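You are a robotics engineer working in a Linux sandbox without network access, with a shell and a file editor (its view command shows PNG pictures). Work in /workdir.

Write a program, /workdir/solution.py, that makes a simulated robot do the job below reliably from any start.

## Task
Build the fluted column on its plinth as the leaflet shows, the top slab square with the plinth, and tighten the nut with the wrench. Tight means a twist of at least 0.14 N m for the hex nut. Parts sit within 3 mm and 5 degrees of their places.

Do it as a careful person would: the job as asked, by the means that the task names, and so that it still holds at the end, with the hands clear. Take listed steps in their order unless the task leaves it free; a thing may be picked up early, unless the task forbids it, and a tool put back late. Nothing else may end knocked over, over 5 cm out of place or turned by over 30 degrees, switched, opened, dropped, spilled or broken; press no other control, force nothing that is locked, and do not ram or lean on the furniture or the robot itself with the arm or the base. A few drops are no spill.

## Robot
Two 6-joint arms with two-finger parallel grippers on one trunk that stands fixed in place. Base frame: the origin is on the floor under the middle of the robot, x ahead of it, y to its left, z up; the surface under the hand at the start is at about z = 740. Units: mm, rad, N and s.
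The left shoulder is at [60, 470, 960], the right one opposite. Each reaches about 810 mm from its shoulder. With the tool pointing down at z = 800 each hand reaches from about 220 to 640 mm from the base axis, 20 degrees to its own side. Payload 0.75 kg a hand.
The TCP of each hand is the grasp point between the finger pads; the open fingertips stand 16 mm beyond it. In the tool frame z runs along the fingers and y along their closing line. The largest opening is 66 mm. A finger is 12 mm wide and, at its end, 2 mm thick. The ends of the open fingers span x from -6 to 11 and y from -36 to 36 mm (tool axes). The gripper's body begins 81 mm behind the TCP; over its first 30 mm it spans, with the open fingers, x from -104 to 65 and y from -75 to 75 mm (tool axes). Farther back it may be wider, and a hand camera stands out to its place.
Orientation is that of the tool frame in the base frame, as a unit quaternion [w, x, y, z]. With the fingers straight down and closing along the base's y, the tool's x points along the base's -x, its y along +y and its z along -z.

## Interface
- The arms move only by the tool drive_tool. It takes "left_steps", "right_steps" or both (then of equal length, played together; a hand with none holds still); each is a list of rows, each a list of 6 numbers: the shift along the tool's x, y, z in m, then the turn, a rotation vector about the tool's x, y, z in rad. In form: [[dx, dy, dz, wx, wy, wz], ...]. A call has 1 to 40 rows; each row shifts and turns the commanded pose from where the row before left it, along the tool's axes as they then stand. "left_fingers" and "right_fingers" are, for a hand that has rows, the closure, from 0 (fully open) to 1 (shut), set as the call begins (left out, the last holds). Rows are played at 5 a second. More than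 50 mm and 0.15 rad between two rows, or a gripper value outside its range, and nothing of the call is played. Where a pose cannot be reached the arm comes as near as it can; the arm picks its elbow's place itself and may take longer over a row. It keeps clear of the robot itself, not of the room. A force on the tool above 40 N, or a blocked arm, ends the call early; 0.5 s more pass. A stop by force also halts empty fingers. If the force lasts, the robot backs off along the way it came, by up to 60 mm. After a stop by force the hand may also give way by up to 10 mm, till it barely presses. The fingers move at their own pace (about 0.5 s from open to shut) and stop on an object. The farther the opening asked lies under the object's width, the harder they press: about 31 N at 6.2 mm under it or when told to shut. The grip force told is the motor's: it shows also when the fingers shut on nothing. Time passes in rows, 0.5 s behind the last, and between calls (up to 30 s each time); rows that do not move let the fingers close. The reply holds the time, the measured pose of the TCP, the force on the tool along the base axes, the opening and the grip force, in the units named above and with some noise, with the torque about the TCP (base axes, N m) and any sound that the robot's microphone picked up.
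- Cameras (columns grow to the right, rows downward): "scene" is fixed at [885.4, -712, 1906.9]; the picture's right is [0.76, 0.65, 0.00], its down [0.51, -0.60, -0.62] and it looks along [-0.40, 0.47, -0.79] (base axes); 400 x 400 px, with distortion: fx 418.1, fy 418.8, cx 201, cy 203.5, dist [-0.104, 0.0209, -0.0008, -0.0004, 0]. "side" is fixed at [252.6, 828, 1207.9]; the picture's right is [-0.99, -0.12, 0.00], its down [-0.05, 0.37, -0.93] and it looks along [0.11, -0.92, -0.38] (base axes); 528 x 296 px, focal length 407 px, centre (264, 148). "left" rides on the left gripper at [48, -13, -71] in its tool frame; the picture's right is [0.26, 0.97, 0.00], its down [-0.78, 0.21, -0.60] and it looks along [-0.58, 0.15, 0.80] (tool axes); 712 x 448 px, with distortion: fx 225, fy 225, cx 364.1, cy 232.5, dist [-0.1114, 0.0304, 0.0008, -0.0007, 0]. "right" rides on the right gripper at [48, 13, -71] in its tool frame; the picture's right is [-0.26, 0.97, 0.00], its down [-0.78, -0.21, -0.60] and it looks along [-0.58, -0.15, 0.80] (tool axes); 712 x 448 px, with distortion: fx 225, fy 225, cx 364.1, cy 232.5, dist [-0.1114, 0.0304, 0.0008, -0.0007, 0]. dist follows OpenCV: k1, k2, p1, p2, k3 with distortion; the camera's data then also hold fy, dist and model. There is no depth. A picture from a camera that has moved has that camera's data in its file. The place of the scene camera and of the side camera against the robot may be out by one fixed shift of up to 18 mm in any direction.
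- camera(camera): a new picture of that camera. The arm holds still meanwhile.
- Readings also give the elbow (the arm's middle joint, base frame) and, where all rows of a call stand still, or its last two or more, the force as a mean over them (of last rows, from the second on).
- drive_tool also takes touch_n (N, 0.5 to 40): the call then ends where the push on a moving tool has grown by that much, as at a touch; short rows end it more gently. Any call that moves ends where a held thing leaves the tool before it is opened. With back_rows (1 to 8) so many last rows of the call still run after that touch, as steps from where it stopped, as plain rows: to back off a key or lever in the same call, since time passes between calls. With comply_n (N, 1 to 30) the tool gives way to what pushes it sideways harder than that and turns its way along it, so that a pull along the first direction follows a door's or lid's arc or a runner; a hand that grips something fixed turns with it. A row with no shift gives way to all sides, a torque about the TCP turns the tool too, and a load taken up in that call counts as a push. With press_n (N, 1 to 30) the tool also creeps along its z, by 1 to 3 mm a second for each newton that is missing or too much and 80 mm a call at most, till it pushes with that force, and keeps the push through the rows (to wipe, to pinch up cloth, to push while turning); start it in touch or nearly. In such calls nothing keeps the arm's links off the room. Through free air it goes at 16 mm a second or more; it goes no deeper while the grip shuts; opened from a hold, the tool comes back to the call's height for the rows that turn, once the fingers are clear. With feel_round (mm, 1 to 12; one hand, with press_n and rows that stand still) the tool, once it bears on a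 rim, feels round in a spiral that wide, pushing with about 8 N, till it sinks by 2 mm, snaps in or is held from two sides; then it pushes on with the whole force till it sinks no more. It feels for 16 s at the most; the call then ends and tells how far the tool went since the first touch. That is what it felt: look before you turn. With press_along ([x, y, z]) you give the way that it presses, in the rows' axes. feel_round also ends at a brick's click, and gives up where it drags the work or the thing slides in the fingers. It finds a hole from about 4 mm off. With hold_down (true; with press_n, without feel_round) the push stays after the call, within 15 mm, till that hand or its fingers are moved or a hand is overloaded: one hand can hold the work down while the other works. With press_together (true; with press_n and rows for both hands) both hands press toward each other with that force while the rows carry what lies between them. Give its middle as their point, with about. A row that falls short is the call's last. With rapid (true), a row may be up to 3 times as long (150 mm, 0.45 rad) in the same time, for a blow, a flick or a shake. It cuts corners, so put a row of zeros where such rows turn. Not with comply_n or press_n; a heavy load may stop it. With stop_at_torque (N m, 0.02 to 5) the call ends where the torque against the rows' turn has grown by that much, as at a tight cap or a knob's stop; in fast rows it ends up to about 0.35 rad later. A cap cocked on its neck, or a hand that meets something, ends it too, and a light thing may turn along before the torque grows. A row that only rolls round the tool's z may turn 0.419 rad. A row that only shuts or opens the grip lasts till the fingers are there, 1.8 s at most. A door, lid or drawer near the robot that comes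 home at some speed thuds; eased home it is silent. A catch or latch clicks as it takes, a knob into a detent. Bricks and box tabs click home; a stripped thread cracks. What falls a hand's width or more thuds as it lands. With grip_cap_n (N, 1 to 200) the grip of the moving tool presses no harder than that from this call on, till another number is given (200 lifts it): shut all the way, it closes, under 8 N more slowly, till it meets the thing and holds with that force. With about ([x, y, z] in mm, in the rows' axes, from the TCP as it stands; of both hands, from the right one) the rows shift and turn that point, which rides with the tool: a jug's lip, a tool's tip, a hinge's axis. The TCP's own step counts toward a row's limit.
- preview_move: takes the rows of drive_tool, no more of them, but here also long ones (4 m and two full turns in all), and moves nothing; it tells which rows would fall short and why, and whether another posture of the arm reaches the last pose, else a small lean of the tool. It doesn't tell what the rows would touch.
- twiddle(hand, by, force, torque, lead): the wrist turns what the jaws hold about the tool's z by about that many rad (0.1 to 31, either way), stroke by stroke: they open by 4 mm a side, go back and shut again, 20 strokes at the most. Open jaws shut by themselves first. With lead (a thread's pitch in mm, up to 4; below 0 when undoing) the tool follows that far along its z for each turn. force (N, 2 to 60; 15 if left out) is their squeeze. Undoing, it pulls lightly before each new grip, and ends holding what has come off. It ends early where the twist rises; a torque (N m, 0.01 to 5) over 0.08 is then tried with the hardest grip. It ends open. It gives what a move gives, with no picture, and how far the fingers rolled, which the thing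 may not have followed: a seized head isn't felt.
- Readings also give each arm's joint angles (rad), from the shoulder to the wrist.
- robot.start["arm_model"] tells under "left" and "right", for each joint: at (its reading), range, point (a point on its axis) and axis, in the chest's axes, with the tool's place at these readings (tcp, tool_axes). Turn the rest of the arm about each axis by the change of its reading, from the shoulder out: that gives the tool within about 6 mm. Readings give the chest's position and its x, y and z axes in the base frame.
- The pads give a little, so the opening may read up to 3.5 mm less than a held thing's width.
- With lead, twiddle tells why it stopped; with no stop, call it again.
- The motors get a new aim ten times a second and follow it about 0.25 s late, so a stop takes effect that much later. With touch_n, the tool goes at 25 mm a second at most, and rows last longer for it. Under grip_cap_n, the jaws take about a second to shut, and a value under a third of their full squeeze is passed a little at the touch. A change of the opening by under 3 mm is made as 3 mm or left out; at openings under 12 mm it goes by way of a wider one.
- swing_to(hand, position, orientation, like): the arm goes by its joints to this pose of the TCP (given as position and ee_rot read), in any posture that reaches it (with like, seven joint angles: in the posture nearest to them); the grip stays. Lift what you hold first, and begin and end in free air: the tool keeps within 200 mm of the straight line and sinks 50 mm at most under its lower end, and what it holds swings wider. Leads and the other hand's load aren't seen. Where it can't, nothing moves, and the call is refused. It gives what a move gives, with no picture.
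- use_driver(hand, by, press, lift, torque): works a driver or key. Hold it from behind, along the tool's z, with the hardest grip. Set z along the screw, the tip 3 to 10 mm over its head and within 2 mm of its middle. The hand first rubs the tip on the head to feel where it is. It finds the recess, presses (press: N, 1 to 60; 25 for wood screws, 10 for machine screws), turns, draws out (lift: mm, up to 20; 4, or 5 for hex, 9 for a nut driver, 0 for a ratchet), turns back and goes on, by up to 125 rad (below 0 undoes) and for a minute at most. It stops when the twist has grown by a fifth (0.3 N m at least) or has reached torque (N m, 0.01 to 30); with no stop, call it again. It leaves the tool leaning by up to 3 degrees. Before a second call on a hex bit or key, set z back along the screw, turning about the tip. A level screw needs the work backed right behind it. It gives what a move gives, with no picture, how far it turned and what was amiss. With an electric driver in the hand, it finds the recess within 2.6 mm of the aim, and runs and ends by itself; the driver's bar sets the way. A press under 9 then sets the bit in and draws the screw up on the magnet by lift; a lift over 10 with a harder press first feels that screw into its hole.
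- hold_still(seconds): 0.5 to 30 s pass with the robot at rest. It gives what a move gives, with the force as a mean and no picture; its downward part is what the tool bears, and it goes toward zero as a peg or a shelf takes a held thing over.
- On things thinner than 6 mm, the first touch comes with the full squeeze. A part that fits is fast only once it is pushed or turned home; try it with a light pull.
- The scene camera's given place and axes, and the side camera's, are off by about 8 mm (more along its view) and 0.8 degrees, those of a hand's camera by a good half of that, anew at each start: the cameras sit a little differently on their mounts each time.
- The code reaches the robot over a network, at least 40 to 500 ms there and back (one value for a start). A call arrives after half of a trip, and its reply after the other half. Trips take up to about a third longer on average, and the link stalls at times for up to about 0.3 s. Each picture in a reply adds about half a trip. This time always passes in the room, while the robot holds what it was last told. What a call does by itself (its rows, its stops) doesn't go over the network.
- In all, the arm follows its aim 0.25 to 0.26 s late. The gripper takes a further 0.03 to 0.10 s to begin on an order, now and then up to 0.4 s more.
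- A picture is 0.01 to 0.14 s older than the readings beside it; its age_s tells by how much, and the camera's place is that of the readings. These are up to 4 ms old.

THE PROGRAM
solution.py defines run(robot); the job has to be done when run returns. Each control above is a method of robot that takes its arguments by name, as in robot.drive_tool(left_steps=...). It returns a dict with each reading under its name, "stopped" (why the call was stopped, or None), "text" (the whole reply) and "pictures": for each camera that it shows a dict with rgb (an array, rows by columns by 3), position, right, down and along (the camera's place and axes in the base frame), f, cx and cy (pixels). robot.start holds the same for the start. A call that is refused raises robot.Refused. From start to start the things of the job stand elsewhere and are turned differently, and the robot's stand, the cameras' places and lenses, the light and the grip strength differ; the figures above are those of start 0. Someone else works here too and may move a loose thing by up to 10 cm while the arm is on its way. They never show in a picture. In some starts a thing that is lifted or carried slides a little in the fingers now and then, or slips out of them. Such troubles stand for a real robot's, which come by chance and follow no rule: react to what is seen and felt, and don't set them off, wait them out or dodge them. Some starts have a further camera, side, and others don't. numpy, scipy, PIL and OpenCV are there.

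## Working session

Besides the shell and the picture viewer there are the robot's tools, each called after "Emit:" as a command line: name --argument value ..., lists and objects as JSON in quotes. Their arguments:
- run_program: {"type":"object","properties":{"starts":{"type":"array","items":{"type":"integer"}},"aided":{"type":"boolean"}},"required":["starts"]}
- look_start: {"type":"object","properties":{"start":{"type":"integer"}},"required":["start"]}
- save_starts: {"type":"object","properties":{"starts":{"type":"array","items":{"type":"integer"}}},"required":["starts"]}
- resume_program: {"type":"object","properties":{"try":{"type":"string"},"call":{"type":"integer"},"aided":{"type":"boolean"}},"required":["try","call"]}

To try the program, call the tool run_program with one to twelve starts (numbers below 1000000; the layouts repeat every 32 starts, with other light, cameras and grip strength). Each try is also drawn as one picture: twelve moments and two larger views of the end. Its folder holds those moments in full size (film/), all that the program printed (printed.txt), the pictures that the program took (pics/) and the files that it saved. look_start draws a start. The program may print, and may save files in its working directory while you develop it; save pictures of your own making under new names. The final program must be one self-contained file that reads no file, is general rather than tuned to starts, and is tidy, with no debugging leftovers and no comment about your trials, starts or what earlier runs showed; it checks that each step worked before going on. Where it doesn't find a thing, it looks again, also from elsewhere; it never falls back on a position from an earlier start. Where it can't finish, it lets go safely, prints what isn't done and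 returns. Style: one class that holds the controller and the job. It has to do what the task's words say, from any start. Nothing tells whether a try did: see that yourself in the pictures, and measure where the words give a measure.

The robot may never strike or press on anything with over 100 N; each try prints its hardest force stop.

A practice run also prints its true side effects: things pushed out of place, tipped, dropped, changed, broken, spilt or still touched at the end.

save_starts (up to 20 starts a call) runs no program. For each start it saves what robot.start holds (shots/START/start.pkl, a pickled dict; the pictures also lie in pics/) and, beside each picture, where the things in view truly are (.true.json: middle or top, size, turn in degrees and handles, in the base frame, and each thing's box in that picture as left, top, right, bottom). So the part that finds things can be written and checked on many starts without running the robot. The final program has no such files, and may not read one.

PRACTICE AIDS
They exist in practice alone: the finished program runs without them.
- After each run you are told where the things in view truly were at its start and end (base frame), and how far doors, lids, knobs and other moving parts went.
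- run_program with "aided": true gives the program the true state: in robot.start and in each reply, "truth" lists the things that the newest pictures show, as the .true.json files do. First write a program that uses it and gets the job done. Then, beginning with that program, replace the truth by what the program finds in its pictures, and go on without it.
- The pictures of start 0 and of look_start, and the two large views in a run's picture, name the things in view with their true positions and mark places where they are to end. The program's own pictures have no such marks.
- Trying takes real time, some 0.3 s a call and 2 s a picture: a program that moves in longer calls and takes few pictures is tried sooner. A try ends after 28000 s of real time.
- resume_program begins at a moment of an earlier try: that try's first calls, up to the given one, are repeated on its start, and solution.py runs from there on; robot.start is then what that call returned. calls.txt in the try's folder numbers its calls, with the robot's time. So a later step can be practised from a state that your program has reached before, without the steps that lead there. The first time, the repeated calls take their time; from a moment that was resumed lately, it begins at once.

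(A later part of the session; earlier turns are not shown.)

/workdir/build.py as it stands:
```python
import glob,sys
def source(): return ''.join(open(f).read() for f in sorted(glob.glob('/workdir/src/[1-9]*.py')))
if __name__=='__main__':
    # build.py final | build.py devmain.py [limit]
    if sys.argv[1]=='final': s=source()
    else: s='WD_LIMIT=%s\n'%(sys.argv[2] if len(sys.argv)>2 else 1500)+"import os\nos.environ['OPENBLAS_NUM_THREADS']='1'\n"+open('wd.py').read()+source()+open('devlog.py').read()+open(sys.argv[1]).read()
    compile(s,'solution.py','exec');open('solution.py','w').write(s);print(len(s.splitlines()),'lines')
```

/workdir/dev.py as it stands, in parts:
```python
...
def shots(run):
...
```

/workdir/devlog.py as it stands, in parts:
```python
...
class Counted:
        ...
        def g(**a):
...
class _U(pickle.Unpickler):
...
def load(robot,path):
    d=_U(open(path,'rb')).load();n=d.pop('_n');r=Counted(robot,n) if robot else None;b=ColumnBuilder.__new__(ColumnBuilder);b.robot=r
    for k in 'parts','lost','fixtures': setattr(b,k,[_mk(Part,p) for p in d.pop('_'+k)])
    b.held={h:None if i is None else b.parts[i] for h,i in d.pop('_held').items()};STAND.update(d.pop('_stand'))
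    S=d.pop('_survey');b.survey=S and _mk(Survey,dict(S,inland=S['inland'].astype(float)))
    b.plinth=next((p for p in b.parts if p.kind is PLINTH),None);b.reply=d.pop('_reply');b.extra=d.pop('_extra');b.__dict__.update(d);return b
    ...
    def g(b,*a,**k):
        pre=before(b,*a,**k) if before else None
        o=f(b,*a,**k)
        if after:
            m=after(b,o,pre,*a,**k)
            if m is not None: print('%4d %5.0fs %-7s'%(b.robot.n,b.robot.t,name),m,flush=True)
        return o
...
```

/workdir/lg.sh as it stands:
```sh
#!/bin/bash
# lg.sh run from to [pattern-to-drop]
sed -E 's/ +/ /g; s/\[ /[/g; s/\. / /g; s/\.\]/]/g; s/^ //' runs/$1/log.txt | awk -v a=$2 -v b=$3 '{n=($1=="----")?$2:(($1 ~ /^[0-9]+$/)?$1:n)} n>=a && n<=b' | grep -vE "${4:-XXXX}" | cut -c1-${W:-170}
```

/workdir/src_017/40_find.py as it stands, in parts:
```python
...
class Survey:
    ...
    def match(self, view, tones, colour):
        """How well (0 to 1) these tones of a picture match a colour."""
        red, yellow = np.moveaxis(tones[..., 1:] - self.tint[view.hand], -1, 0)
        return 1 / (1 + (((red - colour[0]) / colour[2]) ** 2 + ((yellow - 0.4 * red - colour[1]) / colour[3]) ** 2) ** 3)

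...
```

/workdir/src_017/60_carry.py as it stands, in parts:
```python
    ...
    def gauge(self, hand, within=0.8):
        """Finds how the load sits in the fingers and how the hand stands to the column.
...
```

```bash
cd /workdir && cat src/50_ctrl.py
```

```text
# ---------------------------------------------------------------- the controller and the job

class Trouble(Exception):
    """A step that did not work out."""


class Part:
    """A thing of the job: where it is, or how it sits in a hand; fitted is its place in the column, once it is there."""

    def __init__(self, kind, pose):
        self.kind, self.pose, self.in_hand, self.fitted = kind, pose, None, None


STILL, ROW_UNITS = [0.0] * 6, np.array([1000, 1000, 1000, 1, 1, 1])
LIFT, TAKE_PLAY, PUT_PLAY = 25.0, 6.5, 2.5
SEEN = 0.35
MOST_STEPS, MOST_SETBACKS, MOST_SECONDS = 45, 6, 3000
SPOTS = np.array([(x, y) for x in range(230, 760, 45) for y in range(-600, 601, 45)], float)
AWKWARD, LIGHT_GRIP, NUT_CLEAR = 6.0, 5.0, 28.0
ROLL_STIFFNESS, ROLL_FRICTION = 10.4, 0.03
# The nut counts as tight once the spanner has turned it this far from finger-tight and this twist (N m) is felt.
TIGHT_TURN, TIGHT = deg(84), 0.16
# The jaw's turn against the nut's axes as it slides on, its play there, its height over the strap, and its place between strokes.
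FLATS, PLAY, JAW_RISE, BESIDE = deg(31.5), deg(2.5), 0.7, shift(-22, 0, 6)
# Stages of slipping a ring over the tenons: the arc of their rim that it covers (degrees from the fingers), and which way
# and how far (mm) it is pushed meanwhile.  Rolling passes one side at a time; the slab has no room to tilt enough for that.
ROLLING = [(112, 248, 180, 6), (112, 238, 95, 3), (45, 235, 75, 3.5), (58, 235, -70, 3), (62, 318, -75, 3.5), (65, 305, 0, 3),
           (40, 320, 0, 3.5)]
STRAIGHT = [(110, 250, 180, 3), (90, 270, 180, 1.5), (48, 312, 0, 0.6)]
SMALLEST_STEP = deg([0.10, 0.06, 0.14, 0.3, 0.25, 0.3])
MOST_LAG = deg([0.3, 0.7, 0.7, 0.6, 0.6, 0.6])
LANDING_SPREAD = deg([0.06, 0.04, 0.08, 0.18, 0.15, 0.15])
# Poses of the left hand, mirrored for the right: x, y, z, the way it leans, how far, and its roll (degrees).
PARK = (300, 400, 1100, -15, 15, 0)
SURVEY = [(260, 570, 1050, -75, 35, 75), (460, 520, 1110, 120, 0, 135), (370, 440, 1070, 90, 15, -180),
          (520, 80, 1080, -90, 50, 0), (260, 160, 1080, -15, 55, 180), (250, 70, 1060, -15, 5, 15),
          (620, 220, 1070, -45, 30, 180), (580, 480, 1080, -60, 30, -135), (550, 480, 1080, -75, 65, 180),
          (390, 350, 1110, -30, 40, 180)]


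def posture(hand, x, y, z, way, lean, roll):
    s = SIDE[hand]
    return inverse(hand, shift(x, y * s, z) @ rot_z(deg(way) * s) @ rot_y(-deg(lean)) @ rot_z(deg(roll) * s) @ DOWN)


def alike(kind, pose):
    return [pose @ rot_z(2 * np.pi * k / kind.turns) for k in range(kind.turns)]


def twins(kind, pose):
    """The poses that look much like this one from above."""
    middle = shift(*kind.mesh.middle)
    flips = [np.eye(4)] + [rot_z(np.pi)] * (kind.turns == 1)
    if kind is STAVE and abs(pose[2, 2]) < 0.7:
        flips += [rot_x(np.pi), rot_y(np.pi)]
    return [pose @ middle @ flip @ inv(middle) for flip in flips]


def propped(kind, pose):
    """The twins of a level pose; for a stave also poses with one end up, in which its outline may lie elsewhere along it."""
    poses = twins(kind, pose)
    if kind is STAVE:
        poses += [twin @ shift(z=along) @ rot_y(0.18 * np.sign(-twin[2, 0])) for twin in poses for along in (-30, 0, 30)]
    return poses


def dipped(kind, start, stop, toward=0, push=0, steepest=15):
    """A top ring's pose from the middle of the tenons' tops, tilted so that it covers their rim between two angles (degrees)."""
    low, hinge = rot_z(deg(start + stop) / 2 - np.pi), -kind.inner * np.cos(deg(stop - start) / 2)
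    room = TENON_TOP - SEATS[kind.name][0][2, 3] - 2
    tilt = min(deg(steepest), np.arcsin(room / max(kind.outer + hinge, room)))
    return shift(*circle(push, 1, deg(toward))[0]) @ low @ shift(hinge) @ rot_y(-tilt) @ shift(-hinge) @ inv(low)


def dipping(kind, mirrored=False):
    """The poses through which a top ring goes over the tenons, the first of them clear above."""
    poses = [dipped(kind, *((360 - stop, 360 - start, -toward, push) if mirrored else (start, stop, toward, push)))
             for start, stop, toward, push in (STRAIGHT if kind is SLAB else ROLLING)]
    return [shift(z=4 - apply(poses[0], kind.mesh.points)[:, 2].min()) @ poses[0]] + poses


def rows_along(start, poses):
    """Rows through these poses, and where they end.  The robot reads four decimals, so each row mends the last."""
    rows = []
    for T in poses:
        rows.append(np.round(pose_twist(inv(start) @ T) / ROW_UNITS, 4).tolist())
        start = start @ twist_pose(rows[-1] * ROW_UNITS)
    return rows, start


class ColumnBuilder:
    """Moves the two arms, looks through their cameras and builds the column."""

    def __init__(self, robot):
        self.robot = robot
        self.reply = robot.start
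        self.rng = np.random.default_rng(0)
        self.errors = {hand: np.zeros(len(ERROR_PRIOR)) for hand in SIDE}
        STAND.update(NOMINAL)
        self.command = {hand: self.read_joints(hand) for hand in SIDE}
        self.aim = {hand: forward(hand, self.command[hand]) for hand in SIDE}
        self.adrift = {hand: True for hand in SIDE}
        self.lag = {hand: np.zeros((2, 6)) for hand in SIDE}
        self.rising = {hand: np.zeros(6, bool) for hand in SIDE}
        self.held = {hand: None for hand in SIDE}
        self.trail = {hand: [] for hand in SIDE}
        self.setbacks, self.calibrated, self.in_doubt = 0, False, True
        self.parts, self.lost, self.fixtures, self.table = [], [], [Part(UNSEEN, np.eye(4))], TABLE
        self.survey = self.plinth = self.spanner_home = self.watcher = None
        self.local = np.eye(4)
        self.snug, self.turned, self.tight = False, 0.0, False

    # ------------------------------------------------------------ readings

    def read_joints(self, hand):
        """The motors' angles, from the joint readings and the finer reading of the tool's pose."""
        q = np.delete(np.array(self.reply[hand + "_joint angles"], float), 2)
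        w, x, y, z = self.reply[hand + "_ee_rot"]
        T = forward(hand, q, NOMINAL[hand])
        miss = np.r_[self.reply[hand + "_position"] - T[:3, 3],
                     (Rotation.from_quat([x, y, z, w]) * Rotation.from_matrix(T[:3, :3].T)).as_rotvec()]
        weight = np.array([10, 10, 10, 1500, 1500, 1500.0])
        J = jacobian(hand, q) * weight[:, None]
        return q + np.linalg.solve(J.T @ J + 1200.0 ** 2 * np.eye(6), J.T @ (miss * weight))

    def joints(self, hand):
        return self.read_joints(hand) + self.errors[hand][:6]

    def tool(self, hand):
        return forward(hand, self.joints(hand))

    def width(self, hand):
        return float(self.reply[hand + "_width"])

    # ------------------------------------------------------------ motion

    def rest_error(self, hand, q, rising):
        """Where a joint comes to rest against its command, after rising or falling to q."""
        forearm = np.sin(q[1] + q[2])
        lever = 0.42 * np.sin(q[1] + 0.196) + 0.3 * forearm
        down = deg([0.12, 4.83 * lever - 0.13, 0.86 * forearm, 0.27, 0.26, 0.14]) + self.lag[hand][0]
        up = deg([-0.2, 1.37 * lever - 0.48, 0.48 * forearm - 0.44, -0.21, -0.16, -0.22]) + self.lag[hand][1]
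        return np.where(rising, up, down)

    def play(self, hand, commands, rest=0, **options):
        """Plays commanded joint angles, in shorter rows where they lie far apart, then so many rows of rest."""
        poses = []
        for last, q in zip([self.command[hand], *commands], commands):
            length, angle = gap(forward(hand, last), forward(hand, q))
            count = int(max(length / 46, angle / 0.14, np.abs(q - last).max() / 0.3)) + 1
            poses += [forward(hand, step) for step in np.linspace(last, q, count + 1)[1:]]
        rows, self.aim[hand] = rows_along(self.aim[hand], poses)
        rows += [STILL] * rest
        for first in range(0, len(rows), 40):
            try:
                self.reply = self.robot.drive_tool(**{hand + "_steps": rows[first:first + 40]}, **options)
                hitch = self.reply["stopped"] or next((key for key in self.reply if "out of reach" in key), None)
            except self.robot.Refused as refusal:
                hitch = str(refusal)
            if hitch:
                self.command[hand], self.adrift[hand] = self.read_joints(hand), True
                raise Trouble(f"the {hand} arm was stopped: {hitch}")
        if len(commands):
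            self.command[hand] = commands[-1]

    def commands_for(self, hand, path):
        """Commands under which the joints, with their friction, pass through these true angles."""
        commands, last, command = [], self.joints(hand), self.command[hand]
        rising, moved = self.rising[hand].copy(), np.zeros(6, bool)
        for q in path:
            going = np.abs(q - last) > np.where(moved & (rising == (q > last)), 1e-9, SMALLEST_STEP / 2)
            rising, moved, last = np.where(going, q > last, rising), moved | going, np.where(going, q, last)
            command = np.where(going, q - self.errors[hand][:6] - self.rest_error(hand, q, rising), command)
            commands.append(np.clip(command, JOINT_LOW + 0.01, JOINT_HIGH - 0.01))
        return commands, rising, moved

    def track(self, hand, path, rest=0, learn=True, **options):
        """Moves through true joint angles, one a row, and learns how far the joints lag."""
        if self.adrift[hand]:
            self.anchor(hand)
        commands, rising, moved = self.commands_for(hand, path)
        self.rising[hand] = rising
        self.play(hand, commands, rest, **options)
        if learn:
            miss = np.clip(self.joints(hand) - path[-1], -deg(0.8), deg(0.8))
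            self.lag[hand][rising.astype(int), np.arange(6)] += 0.35 * miss * moved
            self.lag[hand] = np.clip(self.lag[hand], -MOST_LAG, MOST_LAG)

    def timed(self, hand, waypoints, room):
        """Joint angles a row apart along the waypoints: slow at each corner and where room is scarce."""
        path = []
        for a, b in zip(waypoints, waypoints[1:]):
            shares = np.linspace(0, 1, int(np.abs(b - a) @ JOINT_LEVERS / 8) + 3)
            Q = a + (b - a) * shares[:, None]
            points = body_points(hand, Q, room.balls)[0]
            stride = np.linalg.norm(np.diff(points, axis=0), axis=2).max(1)
            along = np.cumsum(stride) - stride / 2
            R = batch_frames(hand, Q)[2]
            angle = np.linalg.norm(np.diff(R, axis=0), axis=(1, 2)) / np.sqrt(2)
            speed = np.minimum(np.clip(room.clearance(Q)[1:] * 1.1, 12, 44), 5 + 3.2 * np.sqrt(np.minimum(along, stride.sum() - along)))
            clock = np.r_[0, np.cumsum(np.maximum(stride / speed, angle / 0.13) + 1e-6)]
            path += [a + (b - a) * share for share in np.interp(np.linspace(0, clock[-1], int(clock[-1]) + 2)[1:], clock, shares)]
        return path

    def standing(self, without=(), sunk=0.0):
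        """The solids of everything that stands or lies about, the table and its fixtures sunk by so much."""
        return (moved([TABLE_TOP], shift(z=self.table - sunk)) + [ROBOT_STAND]
                + [s for part in self.fixtures for s in moved(part.kind.solids, shift(z=-sunk) @ part.pose)]
                + [s for part in self.resting(without) for s in moved(part.kind.solids, part.pose)])

    def resting(self, without=()):
        return [part for part in self.parts if part not in without and part.in_hand is None]

    def room(self, hand):
        other, balls = OTHER[hand], hand_balls(hand, self.width(hand))
        solids = self.standing() + arm_solids(other, self.joints(other), self.width(other))
        load, other_load = self.held[hand], self.held[other]
        if load:
            balls = np.vstack([balls, np.c_[apply(load.in_hand, load.kind.balls[:, :3]), load.kind.balls[:, 3]]])
        if other_load:
            solids += moved(other_load.kind.solids, self.tool(other) @ other_load.in_hand)
        return Room(hand, balls, solids)

    def allowed(self, hand, path):
        """Whether the robot itself would follow these true joint angles."""
        picks = path[::-(-len(path) // 38)] + path[-1:]
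        rows = rows_along(self.aim[hand], [forward(hand, q) for q in self.commands_for(hand, picks)[0]])[0]
        return "every row is in reach" in self.robot.preview_move(**{hand + "_steps": rows})

    def travel(self, hand, goal, rest=2):
        """Goes to these true joint angles by a way that is clear of everything known; a hand that watches it gives way first."""
        watcher, self.watcher = self.watcher, None
        if watcher == OTHER[hand]:
            self.park(watcher)
        if np.isnan(goal).any():
            raise Trouble(f"the {hand} arm cannot reach that far")
        for margin in 28, 36, 18, 10:
            if self.adrift[hand]:
                self.anchor(hand)
            room = self.room(hand)
            waypoints = room.path(self.joints(hand), goal, self.rng, margin)
            path = self.timed(hand, waypoints, room) if waypoints else None
            if path and self.allowed(hand, path):
                self.trail[hand] = []
                return self.track(hand, path, rest)
        raise Trouble(f"the {hand} arm found no way")

    def park(self, hand):
        if np.abs(self.joints(hand) - posture(hand, *PARK)).max() > 0.1:
            self.travel(hand, posture(hand, *PARK), rest=0)

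    def slide(self, hand, *poses, speed=8.0, rest=0, **options):
        """Moves the tool straight from pose to pose, speed mm a row, and notes the way back."""
        way = [self.tool(hand)]
        self.trail[hand] = self.trail[hand] + way + list(poses[:-1])
        for T in poses:
            length, angle = gap(way[-1], T)
            count = int(max(length / speed, angle / (0.012 * speed))) + 1
            shares = np.linspace(0, 1, count + 1)[1:]
            if count > 2:
                shares = np.r_[shares[:-1], 1 - 0.35 / count, 1]
            way += [between(way[-1], T, share) for share in shares]
        path = inverse(hand, np.array(way))
        if np.isnan(path).any() or np.abs(np.diff(path, axis=0)).max() > 1.5:
            raise Trouble(f"the {hand} arm cannot reach that far")
        self.track(hand, list(path[1:]), rest, **options)

    def withdraw(self, hand, *poses, speed=7.0, rest=0):
        """Leaves a narrow place through these poses, or else by the way that the tool came."""
        way_out = list(poses) or self.trail[hand][::-1]
        try:
            if way_out:
                self.slide(hand, *way_out, speed=speed, rest=rest)
        finally:
            self.trail[hand] = way_out[-1:]
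        self.trail[hand] = []

    def swivel(self, hand, axis, tool, start, stop, sink=0.0, step=deg(6.5), rest=1, **options):
        """Turns the tool, given in the axes of a pose, about that pose's z from one angle to another."""
        count = int(abs(stop - start) / step) + 1
        shares = np.r_[np.linspace(0, 1, count + 1)[1:-1], 1 - 0.35 / count, 1]
        path = inverse(hand, np.array([axis @ shift(z=-sink * s) @ rot_z(start + (stop - start) * s) @ tool for s in shares]))
        if np.isnan(path).any():
            raise Trouble(f"the {hand} arm cannot turn that far")
        self.track(hand, list(path), rest, learn=False, **options)

    def settle(self, hand, T, focus, allowed, tries=10, learn=True):
        """Nudges single joints until a frame on the tool is where tool pose T has it; returns what is still amiss.

        allowed: how far (mm, degrees) it may be off along and about its own axes."""
        weight = 1 / np.r_[allowed[:3], deg(allowed[3:])]
        for attempt in range(tries + 1):
            q = self.joints(hand)
            now = forward(hand, q) @ focus
            miss = pose_twist(inv(now) @ T @ focus)
            if np.linalg.norm(miss * weight) < 1.3 + 0.09 * attempt or attempt == tries:
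                return miss
            J = jacobian(hand, q)
            J[:3] += np.cross(J[3:].T, now[:3, 3] - forward(hand, q)[:3, 3]).T
            J, miss = np.vstack([now[:3, :3].T @ J[:3], now[:3, :3].T @ J[3:]]) * weight[:, None], miss * weight
            choices = []
            for chosen in map(np.array, itertools.product([False, True], repeat=6)):
                if chosen.any():
                    part = J[:, chosen]
                    step = np.zeros(6)
                    step[chosen] = np.linalg.solve(part.T @ part + 1000 * np.eye(chosen.sum()), part.T @ miss)
                    step = np.where(chosen, np.sign(step) * np.maximum(np.abs(step), SMALLEST_STEP), 0)
                    choices.append((((miss - J @ step) ** 2).sum() + ((J * LANDING_SPREAD * chosen) ** 2).sum(), step))
            self.track(hand, [q + min(choices, key=lambda choice: choice[0])[1]], 1, learn)

    def fingers(self, hand, width, rest=1, **options):
        """Opens or shuts the fingers to this width; 0 grips."""
        self.play(hand, [], rest, **{hand + "_fingers": float(np.clip(1 - width / OPEN, 0, 1))}, **options)

    def anchor(self, hand):
        """Swings to where the arm already is, which makes its command known exactly."""
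        q = self.read_joints(hand)
        q = q - self.rest_error(hand, q, self.rising[hand]) / 2 - self.rest_error(hand, q, ~self.rising[hand]) / 2
        T = forward(hand, q, NOMINAL[hand])
        x, y, z, w = Rotation.from_matrix(T[:3, :3]).as_quat()
        try:
            self.reply = self.robot.swing_to(hand=hand, position=T[:3, 3].tolist(), orientation=[w, x, y, z],
                                             like=np.insert(q, 2, 0.0).tolist())
        except self.robot.Refused:
            q = self.read_joints(hand)
        self.command[hand], self.aim[hand], self.adrift[hand] = q, forward(hand, q), False

    # ------------------------------------------------------------ looking

    def picture(self, hand):
        shot = self.robot.camera(camera=hand)["pictures"][hand]
        return View(hand, shot, {h: self.read_joints(h) for h in SIDE}, {h: self.width(h) for h in SIDE}, self.errors)

    def tour(self, scatter=0.0):
        """Pictures of the whole table from above, by each hand in turn; with scatter, from places a little off the usual ones."""
        views = []
        for hand in SIDE:
            self.park(OTHER[hand])
            for stop in SURVEY:
                q = posture(hand, *stop + scatter * self.rng.uniform(-1, 1, 6) * [30, 30, 10, 12, 5, 12])
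                with suppress(Trouble):
                    self.travel(hand, q if ease(q) > 0 else posture(hand, *stop))
                    views.append(self.picture(hand))
            self.park(hand)
        return views

    def calibrate(self):
        """Lifts the hands, tours the table and works out from the pictures where the arms and cameras truly are."""
        for hand in SIDE:
            q, rise = self.joints(hand), np.clip(1090 - self.tool(hand)[2, 3], 10, 150) / 520
            self.track(hand, list(np.linspace(q, q + np.array([0, -1.4, 0.9, 0, 0.2, 0]) * rise, 8)[1:]), learn=False)
        views = self.tour(scatter=min(self.setbacks, 1))
        errors, agreeing = calibrate_arms(views)
        if agreeing < 300:
            raise Trouble("the pictures do not tell how the arms stand")
        self.errors, self.calibrated = errors, True
        for hand in SIDE:
            STAND[hand], self.adrift[hand] = NOMINAL[hand] @ twist_pose(errors[hand][12:]), True
        for view in views:
            view.adopt(self.errors)
        return views

    def vantage(self, hand, point, distance, elevation=(20, 60), keep_off=(), unlike=()):
        """Joint angles from which this hand's camera sees the point well; None if there are none.

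        keep_off: solids to stay clear of besides those in the room; unlike: eyes whose directions add little."""
        count, s = 1500, SIDE[hand]
        axes = turns(2, self.rng.uniform(0, 2 * np.pi, count)) @ turns(1, deg(90 + self.rng.uniform(*elevation, count)))
        sight = axes[:, :, 2]
        eyes = point - sight * distance * self.rng.uniform(0.9, 1.6, (count, 1))
        poses = np.tile(np.eye(4), (count, 1, 1))
        poses[:, :3, :3] = (axes @ turns(2, self.rng.uniform(-np.pi, np.pi, count)) @ turns(1, deg(17.0) * np.ones(count))
                            @ turns(0, self.rng.uniform(-0.3, 0.3, count) + 0.08 * s))
        poses[:, :3, 3] = eyes - poses[:, :3, :3] @ MOUNT[hand][:3, 3]
        Q = inverse(hand, poses)
        spare = ease(Q)
        cost = (np.where(spare > 0.08, 0.1 / (np.abs(spare) + 0.01), np.inf) + 1.5 * np.linalg.norm(eyes - point, axis=1) / distance
                + np.nan_to_num(np.abs(Q - self.joints(hand))) @ JOINT_LEVERS / 1500)
        for eye in unlike:
            cost += 3 * np.maximum(sight @ unit(point - eye), 0) ** 4
        best = np.argsort(cost)[:250]
        best = best[np.isfinite(cost[best])]
        if not len(best):
            return None
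        room = self.room(hand)
        room.solids += list(keep_off)
        lines = point - sight[best, None] * np.linspace(24, distance * 0.8, 16)[:, None]
        cost = (cost[best] + np.where(room.clearance(Q[best], 31) > 30, 0, np.inf)
                + 3 * (clearances(lines, 0.0, room.solids, 5).min(1) < 3))
        return Q[best[cost.argmin()]] if np.isfinite(cost.min()) else None

    def face(self, hand, point, distance, **wishes):
        """Takes this hand to a vantage; False if it finds none."""
        for attempt in range(3):
            q = self.vantage(hand, np.array(point, float), distance * 1.25 ** attempt, **wishes)
            if q is not None:
                with suppress(Trouble):
                    self.travel(hand, q)
                    return True
        return False

    def look_at(self, hand, point, distance, **wishes):
        return self.picture(hand) if self.face(hand, point, distance, **wishes) else None

    def look_round(self, point, distance, count, elevation):
        """So many pictures of a point from different sides, by the nearer hand as far as it can take them."""
        views = []
        for hand in sorted(SIDE, key=lambda hand: np.linalg.norm(SHOULDER[hand] - point)):
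            for attempt in range(count - len(views)):
                self.park(OTHER[hand])
                views += filter(None, [self.look_at(hand, point, distance, elevation=elevation, unlike=[view.eye for view in views])])
        return views

    def blockers(self, without=()):
        return [(part.kind.mesh, part.pose) for part in self.resting(without) + self.fixtures if part.kind is not UNSEEN]
```

```bash
cd /workdir && cat > t111.py <<'E'
import glob,re,sys
for d in sorted(glob.glob('runs/%s_*'%sys.argv[1])):
    L=open(d+'/log.txt').read().splitlines();on=False;out=[]
    for l in L:
        if l.startswith('----'):
            on=any(k in l for k in sys.argv[2].split(','))
            if on: out.append('\n  '+re.search(r"\['(.*)'\]",l)[1][8:]+':')
        elif on:
            m=re.match(r'\s*(\d+)\s+\d+s gauge.*moved \[(.*?)\]',l)
            if m:
                v=[float(x) for x in m[2].split()];out.append('g(%.0f,%.0f,%.0f|%.0f,%.0f)'%tuple(v[:5]))
            m=re.match(r'\s*(\d+)\s+\d+s (take|watch|let_go)\s+(.*)',l)
            if m: out.append({'take':lambda:'T'+re.search('lean (\S+)',m[3])[1],'watch':lambda:'W','let_go':lambda:'L%s'%m[1]}[m[2]]())
            if 'Looking' in l: out.append('!!')
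    print(d[5:],' '.join(out).replace('-0,','0,').replace('-0|','0|').replace('-0)','0)'))
E
python3 t111.py 017 "neck,flared,slab" | grep -v "^  neck ring: !!"
```

```text
017_start161 
  neck ring: T-40 g(-2,0,3|0,4) g(2,-2,2|0,-1) W g(-1,0,1|1,2) g(1,0,0|-1,1) g(-2,1,-1|0,0) L433 
  flared ring: T-30 g(0,-1,-2|5,-1) g(0,0,0|-1,-1) W g(0,0,0|0,0) L464 
  top slab: T10 g(-1,0,0|0,0) L488 T-20 g(-1,-1,1|0,0) g(0,0,0|0,0) W g(0,0,0|0,0) L517
017_start164 
017_start167 
  neck ring: T-20 g(0,1,0|0,1) g(-1,0,-2|1,1) W !! 
017_start169 
  neck ring: T-40 g(-1,-1,4|2,8) g(1,-2,2|0,-1) W g(-1,1,1|2,2) L391 
  flared ring: T-20 g(-1,0,0|0,0) L410 T-40 g(0,-2,1|0,1) g(0,0,0|0,0) W g(0,0,-1|-1,0) L436 
  top slab: T-40 g(0,2,1|0,0) g(0,0,1|0,0) W g(0,0,0|0,0) L464
017_start171 
  neck ring: T-30 g(-1,0,0|0,2) g(2,1,2|0,-1) W g(0,0,0|0,0) L660 
  flared ring: T-40 g(0,-3,1|0,0) g(0,0,0|0,0) W g(0,0,0|0,0) L697 
  top slab: T-40 g(0,2,0|0,0) g(0,0,0|0,0) W g(0,0,0|0,0) L726
017_start172 
  neck ring: T-40 g(-1,2,1|0,2) g(0,0,1|-2,0) W g(0,0,0|0,0) L330 
  flared ring: T-30 g(1,-1,0|-1,0) g(0,1,0|1,0) W g(0,0,-1|0,0) L361 
  top slab: T-50 g(0,3,0|0,0) g(0,0,1|-1,0) W g(0,0,-1|1,0) L392
017_start176 
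  neck ring: T-40 g(0,0,1|0,1) g(2,-1,1|0,0) W g(0,0,2|2,0) L494 
  flared ring: T-40 g(0,-1,0|0,0) g(1,-1,0|0,0) W g(0,0,-1|-1,1) L530 
  top slab: T-40 g(0,2,0|0,0) g(0,0,0|0,0) W g(0,0,0|0,0) L561
017_start179 
  neck ring: T-30 g(-1,1,-6|5,-3) g(1,2,7|-4,4) W g(-2,-1,-2|1,1) L465 
  flared ring: T-40 g(0,-2,0|0,1) g(0,0,0|0,0) W g(0,0,0|0,0) L500 
  top slab: T-40 g(0,0,1|2,0) g(0,-1,-1|-1,0) W g(0,0,0|0,0) L532
017_start182 
  neck ring: T-40 g(-1,0,1|0,2) g(2,1,1|-1,-1) W g(0,0,0|0,0) g(2,1,1|0,0) !! 
  neck ring: g(-3,-2,-1|0,2) L564 T-40 g(-2,0,2|-3,4) g(2,1,1|-1,-1) W g(0,0,1|3,2) g(0,0,1|-2,0) g(0,0,-1|0,0) L675 
  flared ring: T-40 g(1,1,0|0,-1) g(0,0,0|0,0) W g(1,0,0|0,0) L710 
  top slab: T-50 g(0,2,1|0,0) g(1,0,0|0,0) W g(0,0,0|0,0) L737
017_start184 
  neck ring: T-40 !! 
017_start187 
  neck ring: T-20 g(-1,0,-2|0,2) g(2,0,2|-1,-1) W g(0,0,1|4,1) g(0,0,1|0,0) g(-2,-1,-3|2,1) L357 
  flared ring: T-20 g(1,1,0|-1,0) g(0,0,0|1,0) W g(0,0,0|0,0) L386 
  top slab: T-30 g(1,0,1|-2,0) g(0,0,-1|1,0) W g(0,0,0|1,0) L417
017_start189 
  neck ring: T-40 g(0,2,1|0,2) g(2,1,1|0,0) W g(-1,0,0|2,1) L415 
  flared ring: T-40 g(0,2,-1|1,0) g(2,0,1|-1,0) W g(-2,0,-1|1,0) L448 
  top slab: T-50 g(-1,-2,0|0,0) g(-1,0,0|0,0) W g(-2,-2,2|-8,2) g(-1,4,-1|1,-2) g(-1,-4,3|7,2) g(2,-1,-5|-6,3) g(0,0,0|0,0) L505/workdir/t111.py:13: SyntaxWarning: invalid escape sequence '\S'
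  if m: out.append({'take':lambda:'T'+re.search('lean (\S+)',m[3])[1],'watch':lambda:'W','let_go':lambda:'L%s'%m[1]}[m[2]]())
```

```bash
cd /workdir && cat src/55_stock.py; cat t70.py t74.py
```

```text
    # ------------------------------------------------------------ taking stock

    def floors(self, kind, pose):
        """The heights of the table and of whatever lies under a thing at this pose."""
        points = apply(pose, kind.balls[:, :3])
        tops = [self.table]
        for thing in self.standing([part for part in self.parts if part.kind is kind])[2:]:
            if is_level(thing.pose) and distance_to(thing, at_height(points[:, :2], thing.pose[2, 3])).min() < 0:
                tops.append(top_of(thing))
        return np.unique(np.round(tops, 1))

    def credit(self, kind, fit):
        """A fit's score, less something for how deep the thing would lie in the table or in other things."""
        solids = self.standing([part for part in self.parts if part.kind is kind])
        return fit.score + 0.04 * min(clearances(apply(fit.pose, kind.mesh.points), 0.0, solids, 0).min() + 1.5, 0)

    def fit_resting(self, kind, starts, views, blockers, tilt=0.0):
        """The best fit from these poses: lying level on something if the pictures allow it, else as they have it."""
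        mesh, tilt, credit = kind.mesh, max(tilt, min(8 / kind.mesh.radius, 0.3)), functools.partial(self.credit, kind)
        rough = max((fit_on_level(mesh, pose, views, 4, 4, tilt, 0.35, (8, 5, 3), blockers, 7.0) for pose in starts), key=credit)
        free = fit_on_level(mesh, rough.pose, views, 2, 3, tilt, 0.2, (3, 2), blockers)
        poses = sorted((levelled(mesh, free.pose, floor) for floor in self.floors(kind, free.pose)),
                       key=lambda pose: gap(pose, free.pose)[0])
        flat = max((fit_on_level(mesh, pose, views, 2, 0.8, 0.0005, 0.2, (3, 2), blockers)
                    for pose in poses if gap(pose, free.pose)[0] < gap(poses[0], free.pose)[0] + 5), key=credit)
        best = flat if credit(flat) > credit(free) - 0.03 else free
        best.score = credit(best)
        return best

    def find_fixed(self, kind, known):
        """The thing of this kind that stands on the table; None if there is none."""
        fits = []
        for pose in self.survey.shapes(kind, self.table, 2, known):
            views = nearest_views(self.survey.views, apply(pose, kind.mesh.middle), 12)
            fits += [fit_on_level(kind.mesh, twin, views, 6, 3 if kind is PLINTH else 1, 0.0005, 0.1, (10, 6, 3, 2), spacing=6.0)
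                     for twin in twins(kind, pose)]
        best = max(fits, key=lambda fit: fit.score, default=None)
        self.note(kind, fits)
        return Part(kind, best.pose) if best and best.score > SEEN else None

    def find_workplace(self):
        """Finds the plinth, and the leaflet, rack and tool board that the arms have to keep clear of."""
        fixtures = [Part(LEAFLET, pose) for pose in self.survey.shapes(LEAFLET, self.table, 1, least=0.6)]
        plinth = self.find_fixed(PLINTH, fixtures)
        if not plinth:
            raise Trouble("the plinth is not to be seen")
        plinth.pose = plinth.fitted = min(alike(PLINTH, plinth.pose), key=lambda pose: abs(heading(pose)))
        self.table = plinth.pose[2, 3]
        for kind in RACK, BOARD:
            fixtures += filter(None, [self.find_fixed(kind, fixtures + [plinth])])
        self.plinth, self.parts, self.fixtures = plinth, [plinth], fixtures

    def missing(self, kind):
        return (8 if kind is STAVE else 1) - sum(part.kind is kind for part in self.parts)

    def find_loose(self, hints):
        """Adds the missing things that the pictures bear out best, from these hints: a kind and poses to start from."""
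        fits = []
        for kind, starts in hints:
            views = nearest_views(self.survey.views, apply(starts[0], kind.mesh.middle), 9)
            whole = self.fit_resting(kind, starts, views, [])
            tried = [self.fit_resting(kind, [pose], views, self.blockers()) for pose in twins(kind, whole.pose)]
            fit = max(tried, key=lambda fit: fit.score)
            fit.likeness = self.survey.likeness(kind, fit.pose, views)
            fit.score *= min(1.5 * fit.count / (whole.count + 1), 2.5 * fit.likeness, 1)
            fits.append((kind, fit))
            self.note(kind, tried)
        for kind, fit in sorted(fits, key=lambda pair: -pair[1].score):
            taken = clearances(apply(fit.pose, kind.balls[:, :3]), 0.0, self.standing()[2:], 1) < -2.5
            if self.missing(kind) and fit.score > SEEN and taken.mean() < 0.25:
                self.parts.append(Part(kind, fit.pose))

    def note(self, *a):
        pass

    def find_parts(self, last_seen=()):
        """Searches the table for whatever is missing, at one height after another, and where such things last were."""
        leaflet = [thing for thing in self.fixtures if thing.kind is LEAFLET]
        upright = [(part.kind, [part.pose]) for part in last_seen if part.kind is STAVE and part.pose[2, 2] > 0.7]
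        if self.missing(STAVE):
            self.find_loose(upright + [(STAVE, [pose @ rot_z(yaw) for yaw in deg([0, 45, 90, 135])])
                                       for pose in self.survey.posts(self.table, leaflet + self.parts)])
        for kinds, levels in SEARCH:
            for level in levels:
                hints = [(part.kind, [part.pose] + self.askew(part.kind) * int(self.off_axis(part.pose) < 15))
                         for part in last_seen if part.kind in kinds and level == levels[0]]
                for kind in filter(self.missing, kinds):
                    wooden = self.fixtures + [part for part in self.parts if LOOKS[part.kind.name][0] is WOOD]
                    known = wooden if LOOKS[kind.name][0] is WOOD and not level else leaflet
                    hints += [(kind, propped(kind, pose)) for pose in self.survey.shapes(kind, self.table + level, 3 + self.missing(kind), known)]
                self.find_loose([hint for hint in hints if self.missing(hint[0])])

    def still_there(self, part):
        """Whether the pictures leave it likely that a fitted part is in its place."""
        kind = part.kind
        views = nearest_views(self.survey.views, apply(part.pose, kind.mesh.middle), 9)
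        fit = fit_on_level(kind.mesh, part.pose, views, 1.5, 2.0, 0.01, 0.3 if kind is NUT else 0.02, (4, 2), self.blockers([part]))
        fit.likeness = self.survey.likeness(kind, fit.pose, views)
        self.note(kind, [fit])
        return fit.count < 60 or (fit.score > (0.27 if kind in (STAVE, NUT) else 0.47) and fit.likeness > (0.6 if kind is STAVE else 0.12))

    def check_column(self, views):
        """Finds the column again and takes from it, from the top down, the parts that are not surely there; returns them."""
        column, gone = self.column(), []
        fit = fit_on_level(joined([(part.kind.mesh, part.pose) for part in column], self.plinth.pose), self.plinth.pose,
                           nearest_views(views, self.plinth.pose[:3, 3], 12), 1.5, 0.2, 0.0005, 0.02, (6, 3, 2), spacing=6.0)
        if fit.score < 0.25:
            raise Trouble("the plinth is not to be seen")
        change, self.parts = fit.pose @ inv(self.plinth.pose), column
        for part in column:
            part.pose, part.fitted = change @ part.pose, change @ part.fitted
        for kind in LEAFLET_ORDER[:0:-1]:
            gone += [part for part in self.parts if part.kind is kind and not self.still_there(part)]
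            self.parts = [part for part in column if part not in gone]
            if any(part.kind is kind for part in self.parts):
                break
        return gone

    def take_stock(self, views):
        """Finds anew where everything is, from pictures of the whole table."""
        self.survey, last_seen = Survey(views), self.loose() + self.lost
        if self.plinth:
            last_seen += self.check_column(views)
        else:
            self.find_workplace()
        self.find_parts(last_seen)
        for kind in LEAFLET_ORDER[1:]:
            for part in self.loose(kind):
                self.note_if_seated(part)
            if self.loose(kind) or self.missing(kind):
                break
        self.lost = [part for part in last_seen if self.missing(part.kind)]
        self.snug &= any(part.kind is NUT for part in self.column())
        self.survey.forget_pictures()

    def inspect_nut(self, nut):
        """Finds from close by how the nut lies, which the pictures from above are too coarse for."""
        views = self.look_round(apply(nut.pose, NUT.mesh.middle), 90, 3, (40, 70))
        leans = [rot_z(way) @ rot_y(deg(tilt)) @ rot_z(deg(yaw)) @ shift(*-NUT.mesh.middle)
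                 for tilt, count in ((0, 1), (30, 6), (55, 10), (85, 12))
                 for way in np.arange(count) * 2 * np.pi / count for yaw in (0, 30)]
        for attempt in range(2):
            middle = shift(*apply(nut.pose, NUT.mesh.middle))
            fit = self.fit_resting(NUT, [middle @ lean for lean in leans], views, self.blockers([nut]))
            nut.pose = fit.pose
        if fit.score < SEEN:
            raise Trouble("the nut is not where it was expected")
        if nut.pose[2, 2] < 0:
            nut.pose = nut.pose @ shift(*2 * NUT.mesh.middle) @ rot_x(np.pi)
        return fit
from dev import *
run=sys.argv[1];ns=list(map(int,sys.argv[2:]));S=shots(run)
ims=[]
for n in ns:
    v=min(S,key=lambda v:abs(v.n-n));ims.append(ov(v,1.4))
show(grid(ims,2))
from dev import *
exec(open('devlog.py').read())
import re
def at(run,n,V=None,cache={}):
    if run not in cache: cache.clear();cache[run]=(shots(run),pickle.load(open(f'runs/{run}/shots.pkl','rb')))
    V,S=cache[run];i=[s['n'] for s in S].index(n)
    ck=max(int(f.split('_')[-1][:-4]) for f in glob.glob(f'runs/{run}/ck_*.pkl') if int(f.split('_')[-1][:-4])<n)
    if ck==0: ck=min(c for c in (int(f.split('_')[-1][:-4]) for f in glob.glob(f'runs/{run}/ck_*.pkl')) if c)
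    b=load(None,f'runs/{run}/ck_{ck}.pkl');b.parts=[];b.held={h:None for h in SIDE}
    for nme,P,ih,h,ft in S[i]['parts']:
        p=Part(KINDS[nme],P);p.in_hand=ih;p.fitted=ft;b.parts.append(p)
        if h: b.held[h[0]]=p
    b.plinth=b.parts[0];import copy;return b,copy.copy(V[i])
if __name__=='__main__':
  for s in sys.argv[1:]:
    run='015_start'+s;step=None
    for l in open(f'runs/{run}/log.txt'):
        if l.startswith('----'): step=l.split("['")[-1].split("'")[0]
        if ' let_go ' in l and 'stave' not in step:
            n=int(l.split()[0]);b,v=at(run,n);P=[p for p in b.loose() if b.off_axis(p.pose)<10]
            if not P: continue
            p=P[0];v.move(inv(b.sight(v)))
            f=best_fit(p.kind.mesh,[p.pose],[v],[1.2,1.2,1.5,.02,.02,.04],b.blockers([p]))
            print(s,n,p.kind.name,'score %.2f n%d'%(f.score,f.count),six(inv(p.pose)@f.pose).round(1),l.split('TRUE')[-1].strip())
```

```bash
cd /workdir && cat dev.py | head -60; cat > t112.py <<'E'
from dev import *
run=sys.argv[1];name=sys.argv[2]
S=pickle.load(open(f'runs/{run}/shots.pkl','rb'));last=None
for s in S:
    if len(sys.argv)>3 and not int(sys.argv[3])<=s['n']<=int(sys.argv[4]): continue
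    for t in s['truth'] or []:
        if name in t['name']:
            k=(tuple(t['centre']),t['yaw'],t['tilt'])
            if k!=last: print(s['n'],k,t.get('foot_top_z'))
            last=k
E
python3 t112.py 017_start167 neck
```

```text
import os
os.environ['OPENBLAS_NUM_THREADS']='1'
import glob,pickle,sys,time,json
import build;open('/workdir/v/_all.py','w').write(build.source());exec(compile(build.source(),'/workdir/v/_all.py','exec'))
np.set_printoptions(precision=2,suppress=True,linewidth=170)
def show(im,name='a',s=1):
    if s!=1: im=cv2.resize(im,None,fx=s,fy=s,interpolation=cv2.INTER_CUBIC)
    cv2.imwrite(f'/workdir/v/{name}.png',im[...,::-1] if im.ndim==3 else im)
def grid(ims,n):
    ims=list(ims)
    while len(ims)%n: ims.append(ims[0]*0)
    return np.vstack([np.hstack(ims[i:i+n]) for i in range(0,len(ims),n)])
def mkview(d):
    v=View.__new__(View);v.__dict__.update(d);return v
def views6():
    D,E=pickle.load(open("/workdir/views6.pkl","rb"));[d.pop("tones",0) for d in D];return [mkview(dict(d,eye=d['pose'][:3,3],tools={d['hand']:d['tool'],OTHER[d['hand']]:shift(0,0,3000)},widths={h:66 for h in SIDE})) for d in D],E

def overlay(v,items,s=3,centre=None,r=None):
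    """items: list of (mesh,pose)"""
    im=cv2.resize(v.rgb,None,fx=s,fy=s,interpolation=cv2.INTER_CUBIC)
    for m,T in items:
        e=visible_edges(v,m,T,2.5)
        for u in v.project(apply(T,e.points)): cv2.circle(im,tuple(((u+.5)*s-.5).round().astype(int)),1,(0,0,255),-1)
    if centre is None: return im
    u=np.clip(v.project(np.array(centre,float)),r,[712-r,448-r]).astype(int)
    return im[(u[1]-r)*s:(u[1]+r)*s,(u[0]-r)*s:(u[0]+r)*s]
def fit_shape(make,P,views,fixed=(),reaches=(6,4,3,2,2),blockers=()):
    """make(**P)->(mesh,pose); fits the dict P"""
    P=dict(P);keys=[k for k in P if k not in fixed];P0=dict(P)
    for reach in reaches:
        m,T=make(**P);var=[make(**dict(P,**{k:P[k]+0.05})) for k in keys];A=[];pl=[];we=[]
        for v in views:
            e=visible_edges(v,m,T,3,blockers)
            if not len(e.points): continue
            pt=lambda m,T:v.project(apply(T,m.points[m.edges[e.edge,0]]*(1-e.share[:,None])+m.points[m.edges[e.edge,1]]*e.share[:,None]))
            A.append(np.array([((pt(*x)-e.pixels)*e.across).sum(1)/0.05 for x in var]).T);a,b=edge_candidates(v,e,reach);pl.append(a);we.append(b)
        A=np.vstack(A);pl=np.vstack(pl);we=np.vstack(we);st=np.zeros(len(keys));d0=np.array([P[k]-P0[k] for k in keys])
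        for w in np.geomspace(reach*.55,0.7,7):
            mi,c,sc=nearest_edges(pl,we,A@st,w);Wt=A.T*c/(2*w*w+1);N=Wt@A+np.eye(len(keys))/4;st+=np.linalg.solve(N,Wt@mi-(d0+st)/4)
        for k,x in zip(keys,st): P[k]+=x
    sd=np.sqrt(np.diag(np.linalg.inv(N)))
    print('score %.2f'%sc.mean(),' '.join('%s=%.2f(%.1f)'%(k,P[k],s) for k,s in zip(keys,sd)));return P
def survey(run):
    D,truth,E=pickle.load(open(glob.glob(f'/workdir/runs/*_start{run}/survey.pkl')[0] if isinstance(run,int) else f'/workdir/runs/{run}/survey.pkl','rb'));V=[mkview(d) for d in D]
    if len(E['left'])<18: E=pickle.load(open('/workdir/v/ray_%d.pkl'%run,'rb'))
    for h in SIDE: STAND[h]=NOMINAL[h]@twist_pose(E[h][12:])
    for v in V: v.adopt(E)
    return V,truth,E
SURV=[0,4,51,63,38,39,45,52,65,72,73,75,79,81,83,86,92,93,71,84]
def shots(run):
    S=pickle.load(open(f'/workdir/runs/{run}/shots.pkl','rb'));out=[]
    F=sorted([f for f in glob.glob(f'/workdir/runs/{run}/pics/*.png') if not os.path.basename(f).startswith('000') and ('left' in f or 'right' in f)],key=lambda f:int(os.path.basename(f).split('_')[0]))
    for s,f in zip(S,F[len(F)-len(S):]):
        f=[f]
        for h in SIDE: STAND[h]=NOMINAL[h]@twist_pose(s['errors'][h][12:])
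        v=mkview(dict(s['view'],rgb=np.ascontiguousarray(cv2.imread(f[0])[...,::-1])));v.adopt(s['errors']);v.n=s['n'];v.truth=s['truth'];v.errors=s['errors']
        K={k.name:k for k in (STAVE,BASE_RING,NECK_RING,FLARED_RING,SLAB,STRAP,NUT,SPANNER,PLINTH)}
        v.items=[(K[n],v.tools[h[0]]@ih if h else P,h,ih) for n,P,ih,h,ft in s['parts']];out.append(v)
    return out
def ov(v,s=1.5,**k): 
9 ((293.0, -384.0, 745.0), -10.0, 0) [740.0, 750.0]
329 ((417.0, -16.0, 949.0), 109.0, 14) [928.0, 970.0]
332 ((416.0, -16.0, 947.0), 109.0, 14) [926.0, 968.0]
348 ((401.0, 3.0, 914.0), 78.0, 49) [859.0, 970.0]
```

```bash
cd /workdir && W=175 ./lg.sh 017_start164 234 700 "still_there|check"
```

```text
234 355s let_go off [-1.2 0.3 2.3 1.2 -0.1 3.9] TRUE [2 -36 109] r36.1 az-87 yaw -89.0 tilt 0
---- 234 355s cpu 26 next: ['fit the stave']
245 375s take stave left w9.6 lean -60 cost 6.5 width 8.2 at [632 101 739]
251 383s gauge score 0.67 n338 doubt [0.2 0.4 0.3] moved [-1.4 -2.4 -1.2 -0.8 0.5 2.2] local [0.8 0.5 0.9]
252 385s guide z50.0 calls 1 off [-1.1 0.2 0.1 0 0 0.3] F[-14 10 -1]
259 393s guide z50.0 calls 7 off [-2.7 3.4 5.9 0.2 0.6 0.3] F[13 -10 -2]
264 399s guide z38.0 calls 5 off [-1.9 1.8 3 0.5 0.3 -0.5] F[16 -12 -1]
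268 401s gauge score 0.61 n280 doubt [0.3 0.5 0.2] moved [3.4 -16 1.8 -5.3 -1.1 0.7] local [3 -2 0.2]
269 403s guide z53.0 calls 1 off [-1.5 -0.4 -0.5 -0.2 0.1 0.2] F[15 -11 -2]
273 407s gauge score 0.71 n399 doubt [0.3 0.8 0.5] moved [-1 3.5 -4.5 -2.5 -0.2 -5.5] local [1.8 -0.6 0.4]
273 407s watch dist 167 elev 37 az-own 154
278 413s guide z50.0 calls 5 off [-0.4 0.5 1.2 0.3 0.1 -0.3] F[-10 7 1]
283 419s guide z38.0 calls 5 off [1.3 3.8 5.1 0.8 -0.4 0.3] F[4 -2 10]
285 419s gauge score 0.43 n610 doubt [0.2 0.6 0.3] moved [-0.7 19 0.7 2.7 0.9 -11.2] local [2.1 -1.4 -1.3]
286 422s guide z53.0 calls 1 off [1.9 0.7 -1.2 -0.1 -0.1 -0.2] F[10 -6 -4]
288 422s gauge score 0.57 n437 doubt [0.2 0.5 0.4] moved [0.4 -0.1 3.7 4.2 1 6.6] local [1.1 -0.3 0.8]
292 428s guide z50.0 calls 4 off [-0 0.2 0.1 -0.2 -0 -0 ] F[-8 6 1]
297 434s guide z38.0 calls 5 off [0.4 4.1 6.8 1.3 -0.4 0.6] F[5 -4 11]
299 434s gauge score 0.62 n410 doubt [0.2 0.6 0.3] moved [-0.6 -10.8 0.6 -2.8 0.9 -5.4] local [1.6 -0.5 0.4]
300 436s guide z53.0 calls 1 off [0.4 -0.9 -0 0.1 -0.3 0.2] F[12 -8 -2]
302 436s gauge score 0.63 n510 doubt [0.2 0.6 0.3] moved [2.8 6.2 0.7 2.8 -0.7 -1.8] local [1 -0.1 0.7]
304 438s guide z50.0 calls 2 off [-0.6 0.7 -0.6 -0.1 -0 0.2] F[-9 8 0]
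309 444s guide z38.0 calls 5 off [-3.2 2.4 7.7 0.9 0.5 0 ] F[6 -4 10]
311 444s gauge score 0.63 n521 doubt [0.1 0.6 0.2] moved [2.9 -11.1 1 -1.4 0 -9 ] local [0.9 -0.6 0.4]
312 447s guide z53.0 calls 1 off [-1.2 -1.1 -1 0 0.2 -0.1] F[11 -9 -3]
314 447s gauge score 0.62 n525 doubt [0.2 0.5 0.2] moved [3.7 4.7 1.8 0.7 -0.8 -3.8] local [-0.6 0.5 0.9]
Looking again, because the stave does not go into its slot.
---- 314 447s cpu 31 next: ['fit the stave'] (in doubt)
317 452s free_hand right
328 474s gauge score 0.40 n409 doubt [0.7 0.7 0.3] moved [3.3 -4.9 1.9 -3.7 -0.7 2.9] local [0 0 0]
329 477s guide z6.0 calls 1 off [1.9 -0.3 -0.8 0.1 -0.4 -0 ] F[2 -1 4]
330 478s guide z0.0 calls 1 off [0.8 4.6 5.1 1 -0.3 -0.1] F[-0 0 10]
336 487s free_hand left
402 588s take_stock 20 views fitted 7 missing [] | stave[548, 357, 820] stave[361, 124, 820] stave[630, 48, 819] flared[625, -237, 746] top sl[617, -420, 745] neck r[344, -349
412 609s take stave left w9.6 lean -60 cost 6.9 width 8.4 at [546 356 739]
415 616s gauge score 0.66 n221 doubt [0.3 0.7 0.3] moved [0.3 0.6 0.2 0 -0.1 2 ] local [0.7 0.3 0.7]
419 621s guide z50.0 calls 4 off [-1.3 -0 1.9 -0.1 0.6 -0.2] F[0 1 1]
420 623s guide z50.0 calls 1 off [-0 0.1 -1.6 0 0 -0.2] F[-14 9 -1]
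425 629s guide z38.0 calls 5 off [-1.4 1.2 2.2 0.3 0 0.2] F[1 -2 -4]
429 634s gauge score 0.77 n283 doubt [0.4 0.4 0.1] moved [2.1 5.2 -1.9 -0.6 -1.1 0.7] local [3.1 -1.5 -0.3]
430 636s guide z53.0 calls 1 off [-1.7 0 3.8 0.1 0.5 -0.3] F[16 -11 -1]
434 638s gauge score 0.69 n319 doubt [0.3 0.5 0.5] moved [-1.7 3.7 -3.2 -0.9 0.6 -4.6] local [2.1 -0.8 -0.1]
434 638s watch dist 170 elev 35 az-own 132
441 646s guide z50.0 calls 7 off [-0.7 2.6 3.5 0.4 0.2 -0.2] F[14 -11 -2]
443 650s guide z38.0 calls 2 off [0 0 -0.7 -0 0.6 -0.1] F[12 -8 -2]
445 650s gauge score 0.54 n344 doubt [0.3 0.3 0.4] moved [3.8 -2.3 3.3 2 -1.2 3.4] local [2.8 1.2 0.7]
449 654s let_go off [0.5 0.9 9.8 0.6 -0.5 2.6] TRUE [-36 0 109] r36.0 az180 yaw -178.0 tilt 0
Could not fit the stave this time.
---- 449 654s cpu 44 next: ['fit the stave']
Looking again, because the stave is not between the fingers.
---- 465 678s cpu 44 next: ['fit the stave'] (in doubt)
469 685s free_hand right
470 686s free_hand left
534 780s take_stock 20 views fitted 8 missing [] | stave[361, 125, 820] stave[630, 48, 819] flared[625, -237, 746] top sl[616, -420, 745] neck r[344, -349, 747]/ spanne[377, -
!! call 543 drive_tool stopped in row 5 (left hand): the held thing left the tool; the commanded pose is now the measured one []
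Looking again, because the left arm was stopped: stopped in row 5 (left hand): the held thing left the tool; the commanded pose is now the measured one.
---- 543 803s cpu 54 next: ['fit the stave'] (in doubt)
549 811s free_hand left
550 812s free_hand right
614 908s take_stock 20 views fitted 8 missing [] | stave[361, 125, 820] flared[625, -237, 747] top sl[616, -420, 746] neck r[344, -349, 747]/ spanne[377, -11, 759] strap[357, 
614 908s set_aside [] False
Looking again, because there is no way to carry the stave.
---- 614 908s cpu 75 next: ['fit the stave'] (in doubt)
615 929s free_hand right
616 930s free_hand left
680 1025s take_stock 20 views fitted 8 missing [] | stave[361, 125, 820] flared[626, -237, 746] top sl[616, -420, 745] neck r[344, -349, 747]/ spanne[377, -12, 760] strap[356,
680 1025s set_aside [] False
Looking again, because there is no way to carry the stave.
---- 680 1025s cpu 100 next: ['fit the stave'] (in doubt)
681 1050s free_hand right
682 1051s free_hand left
```

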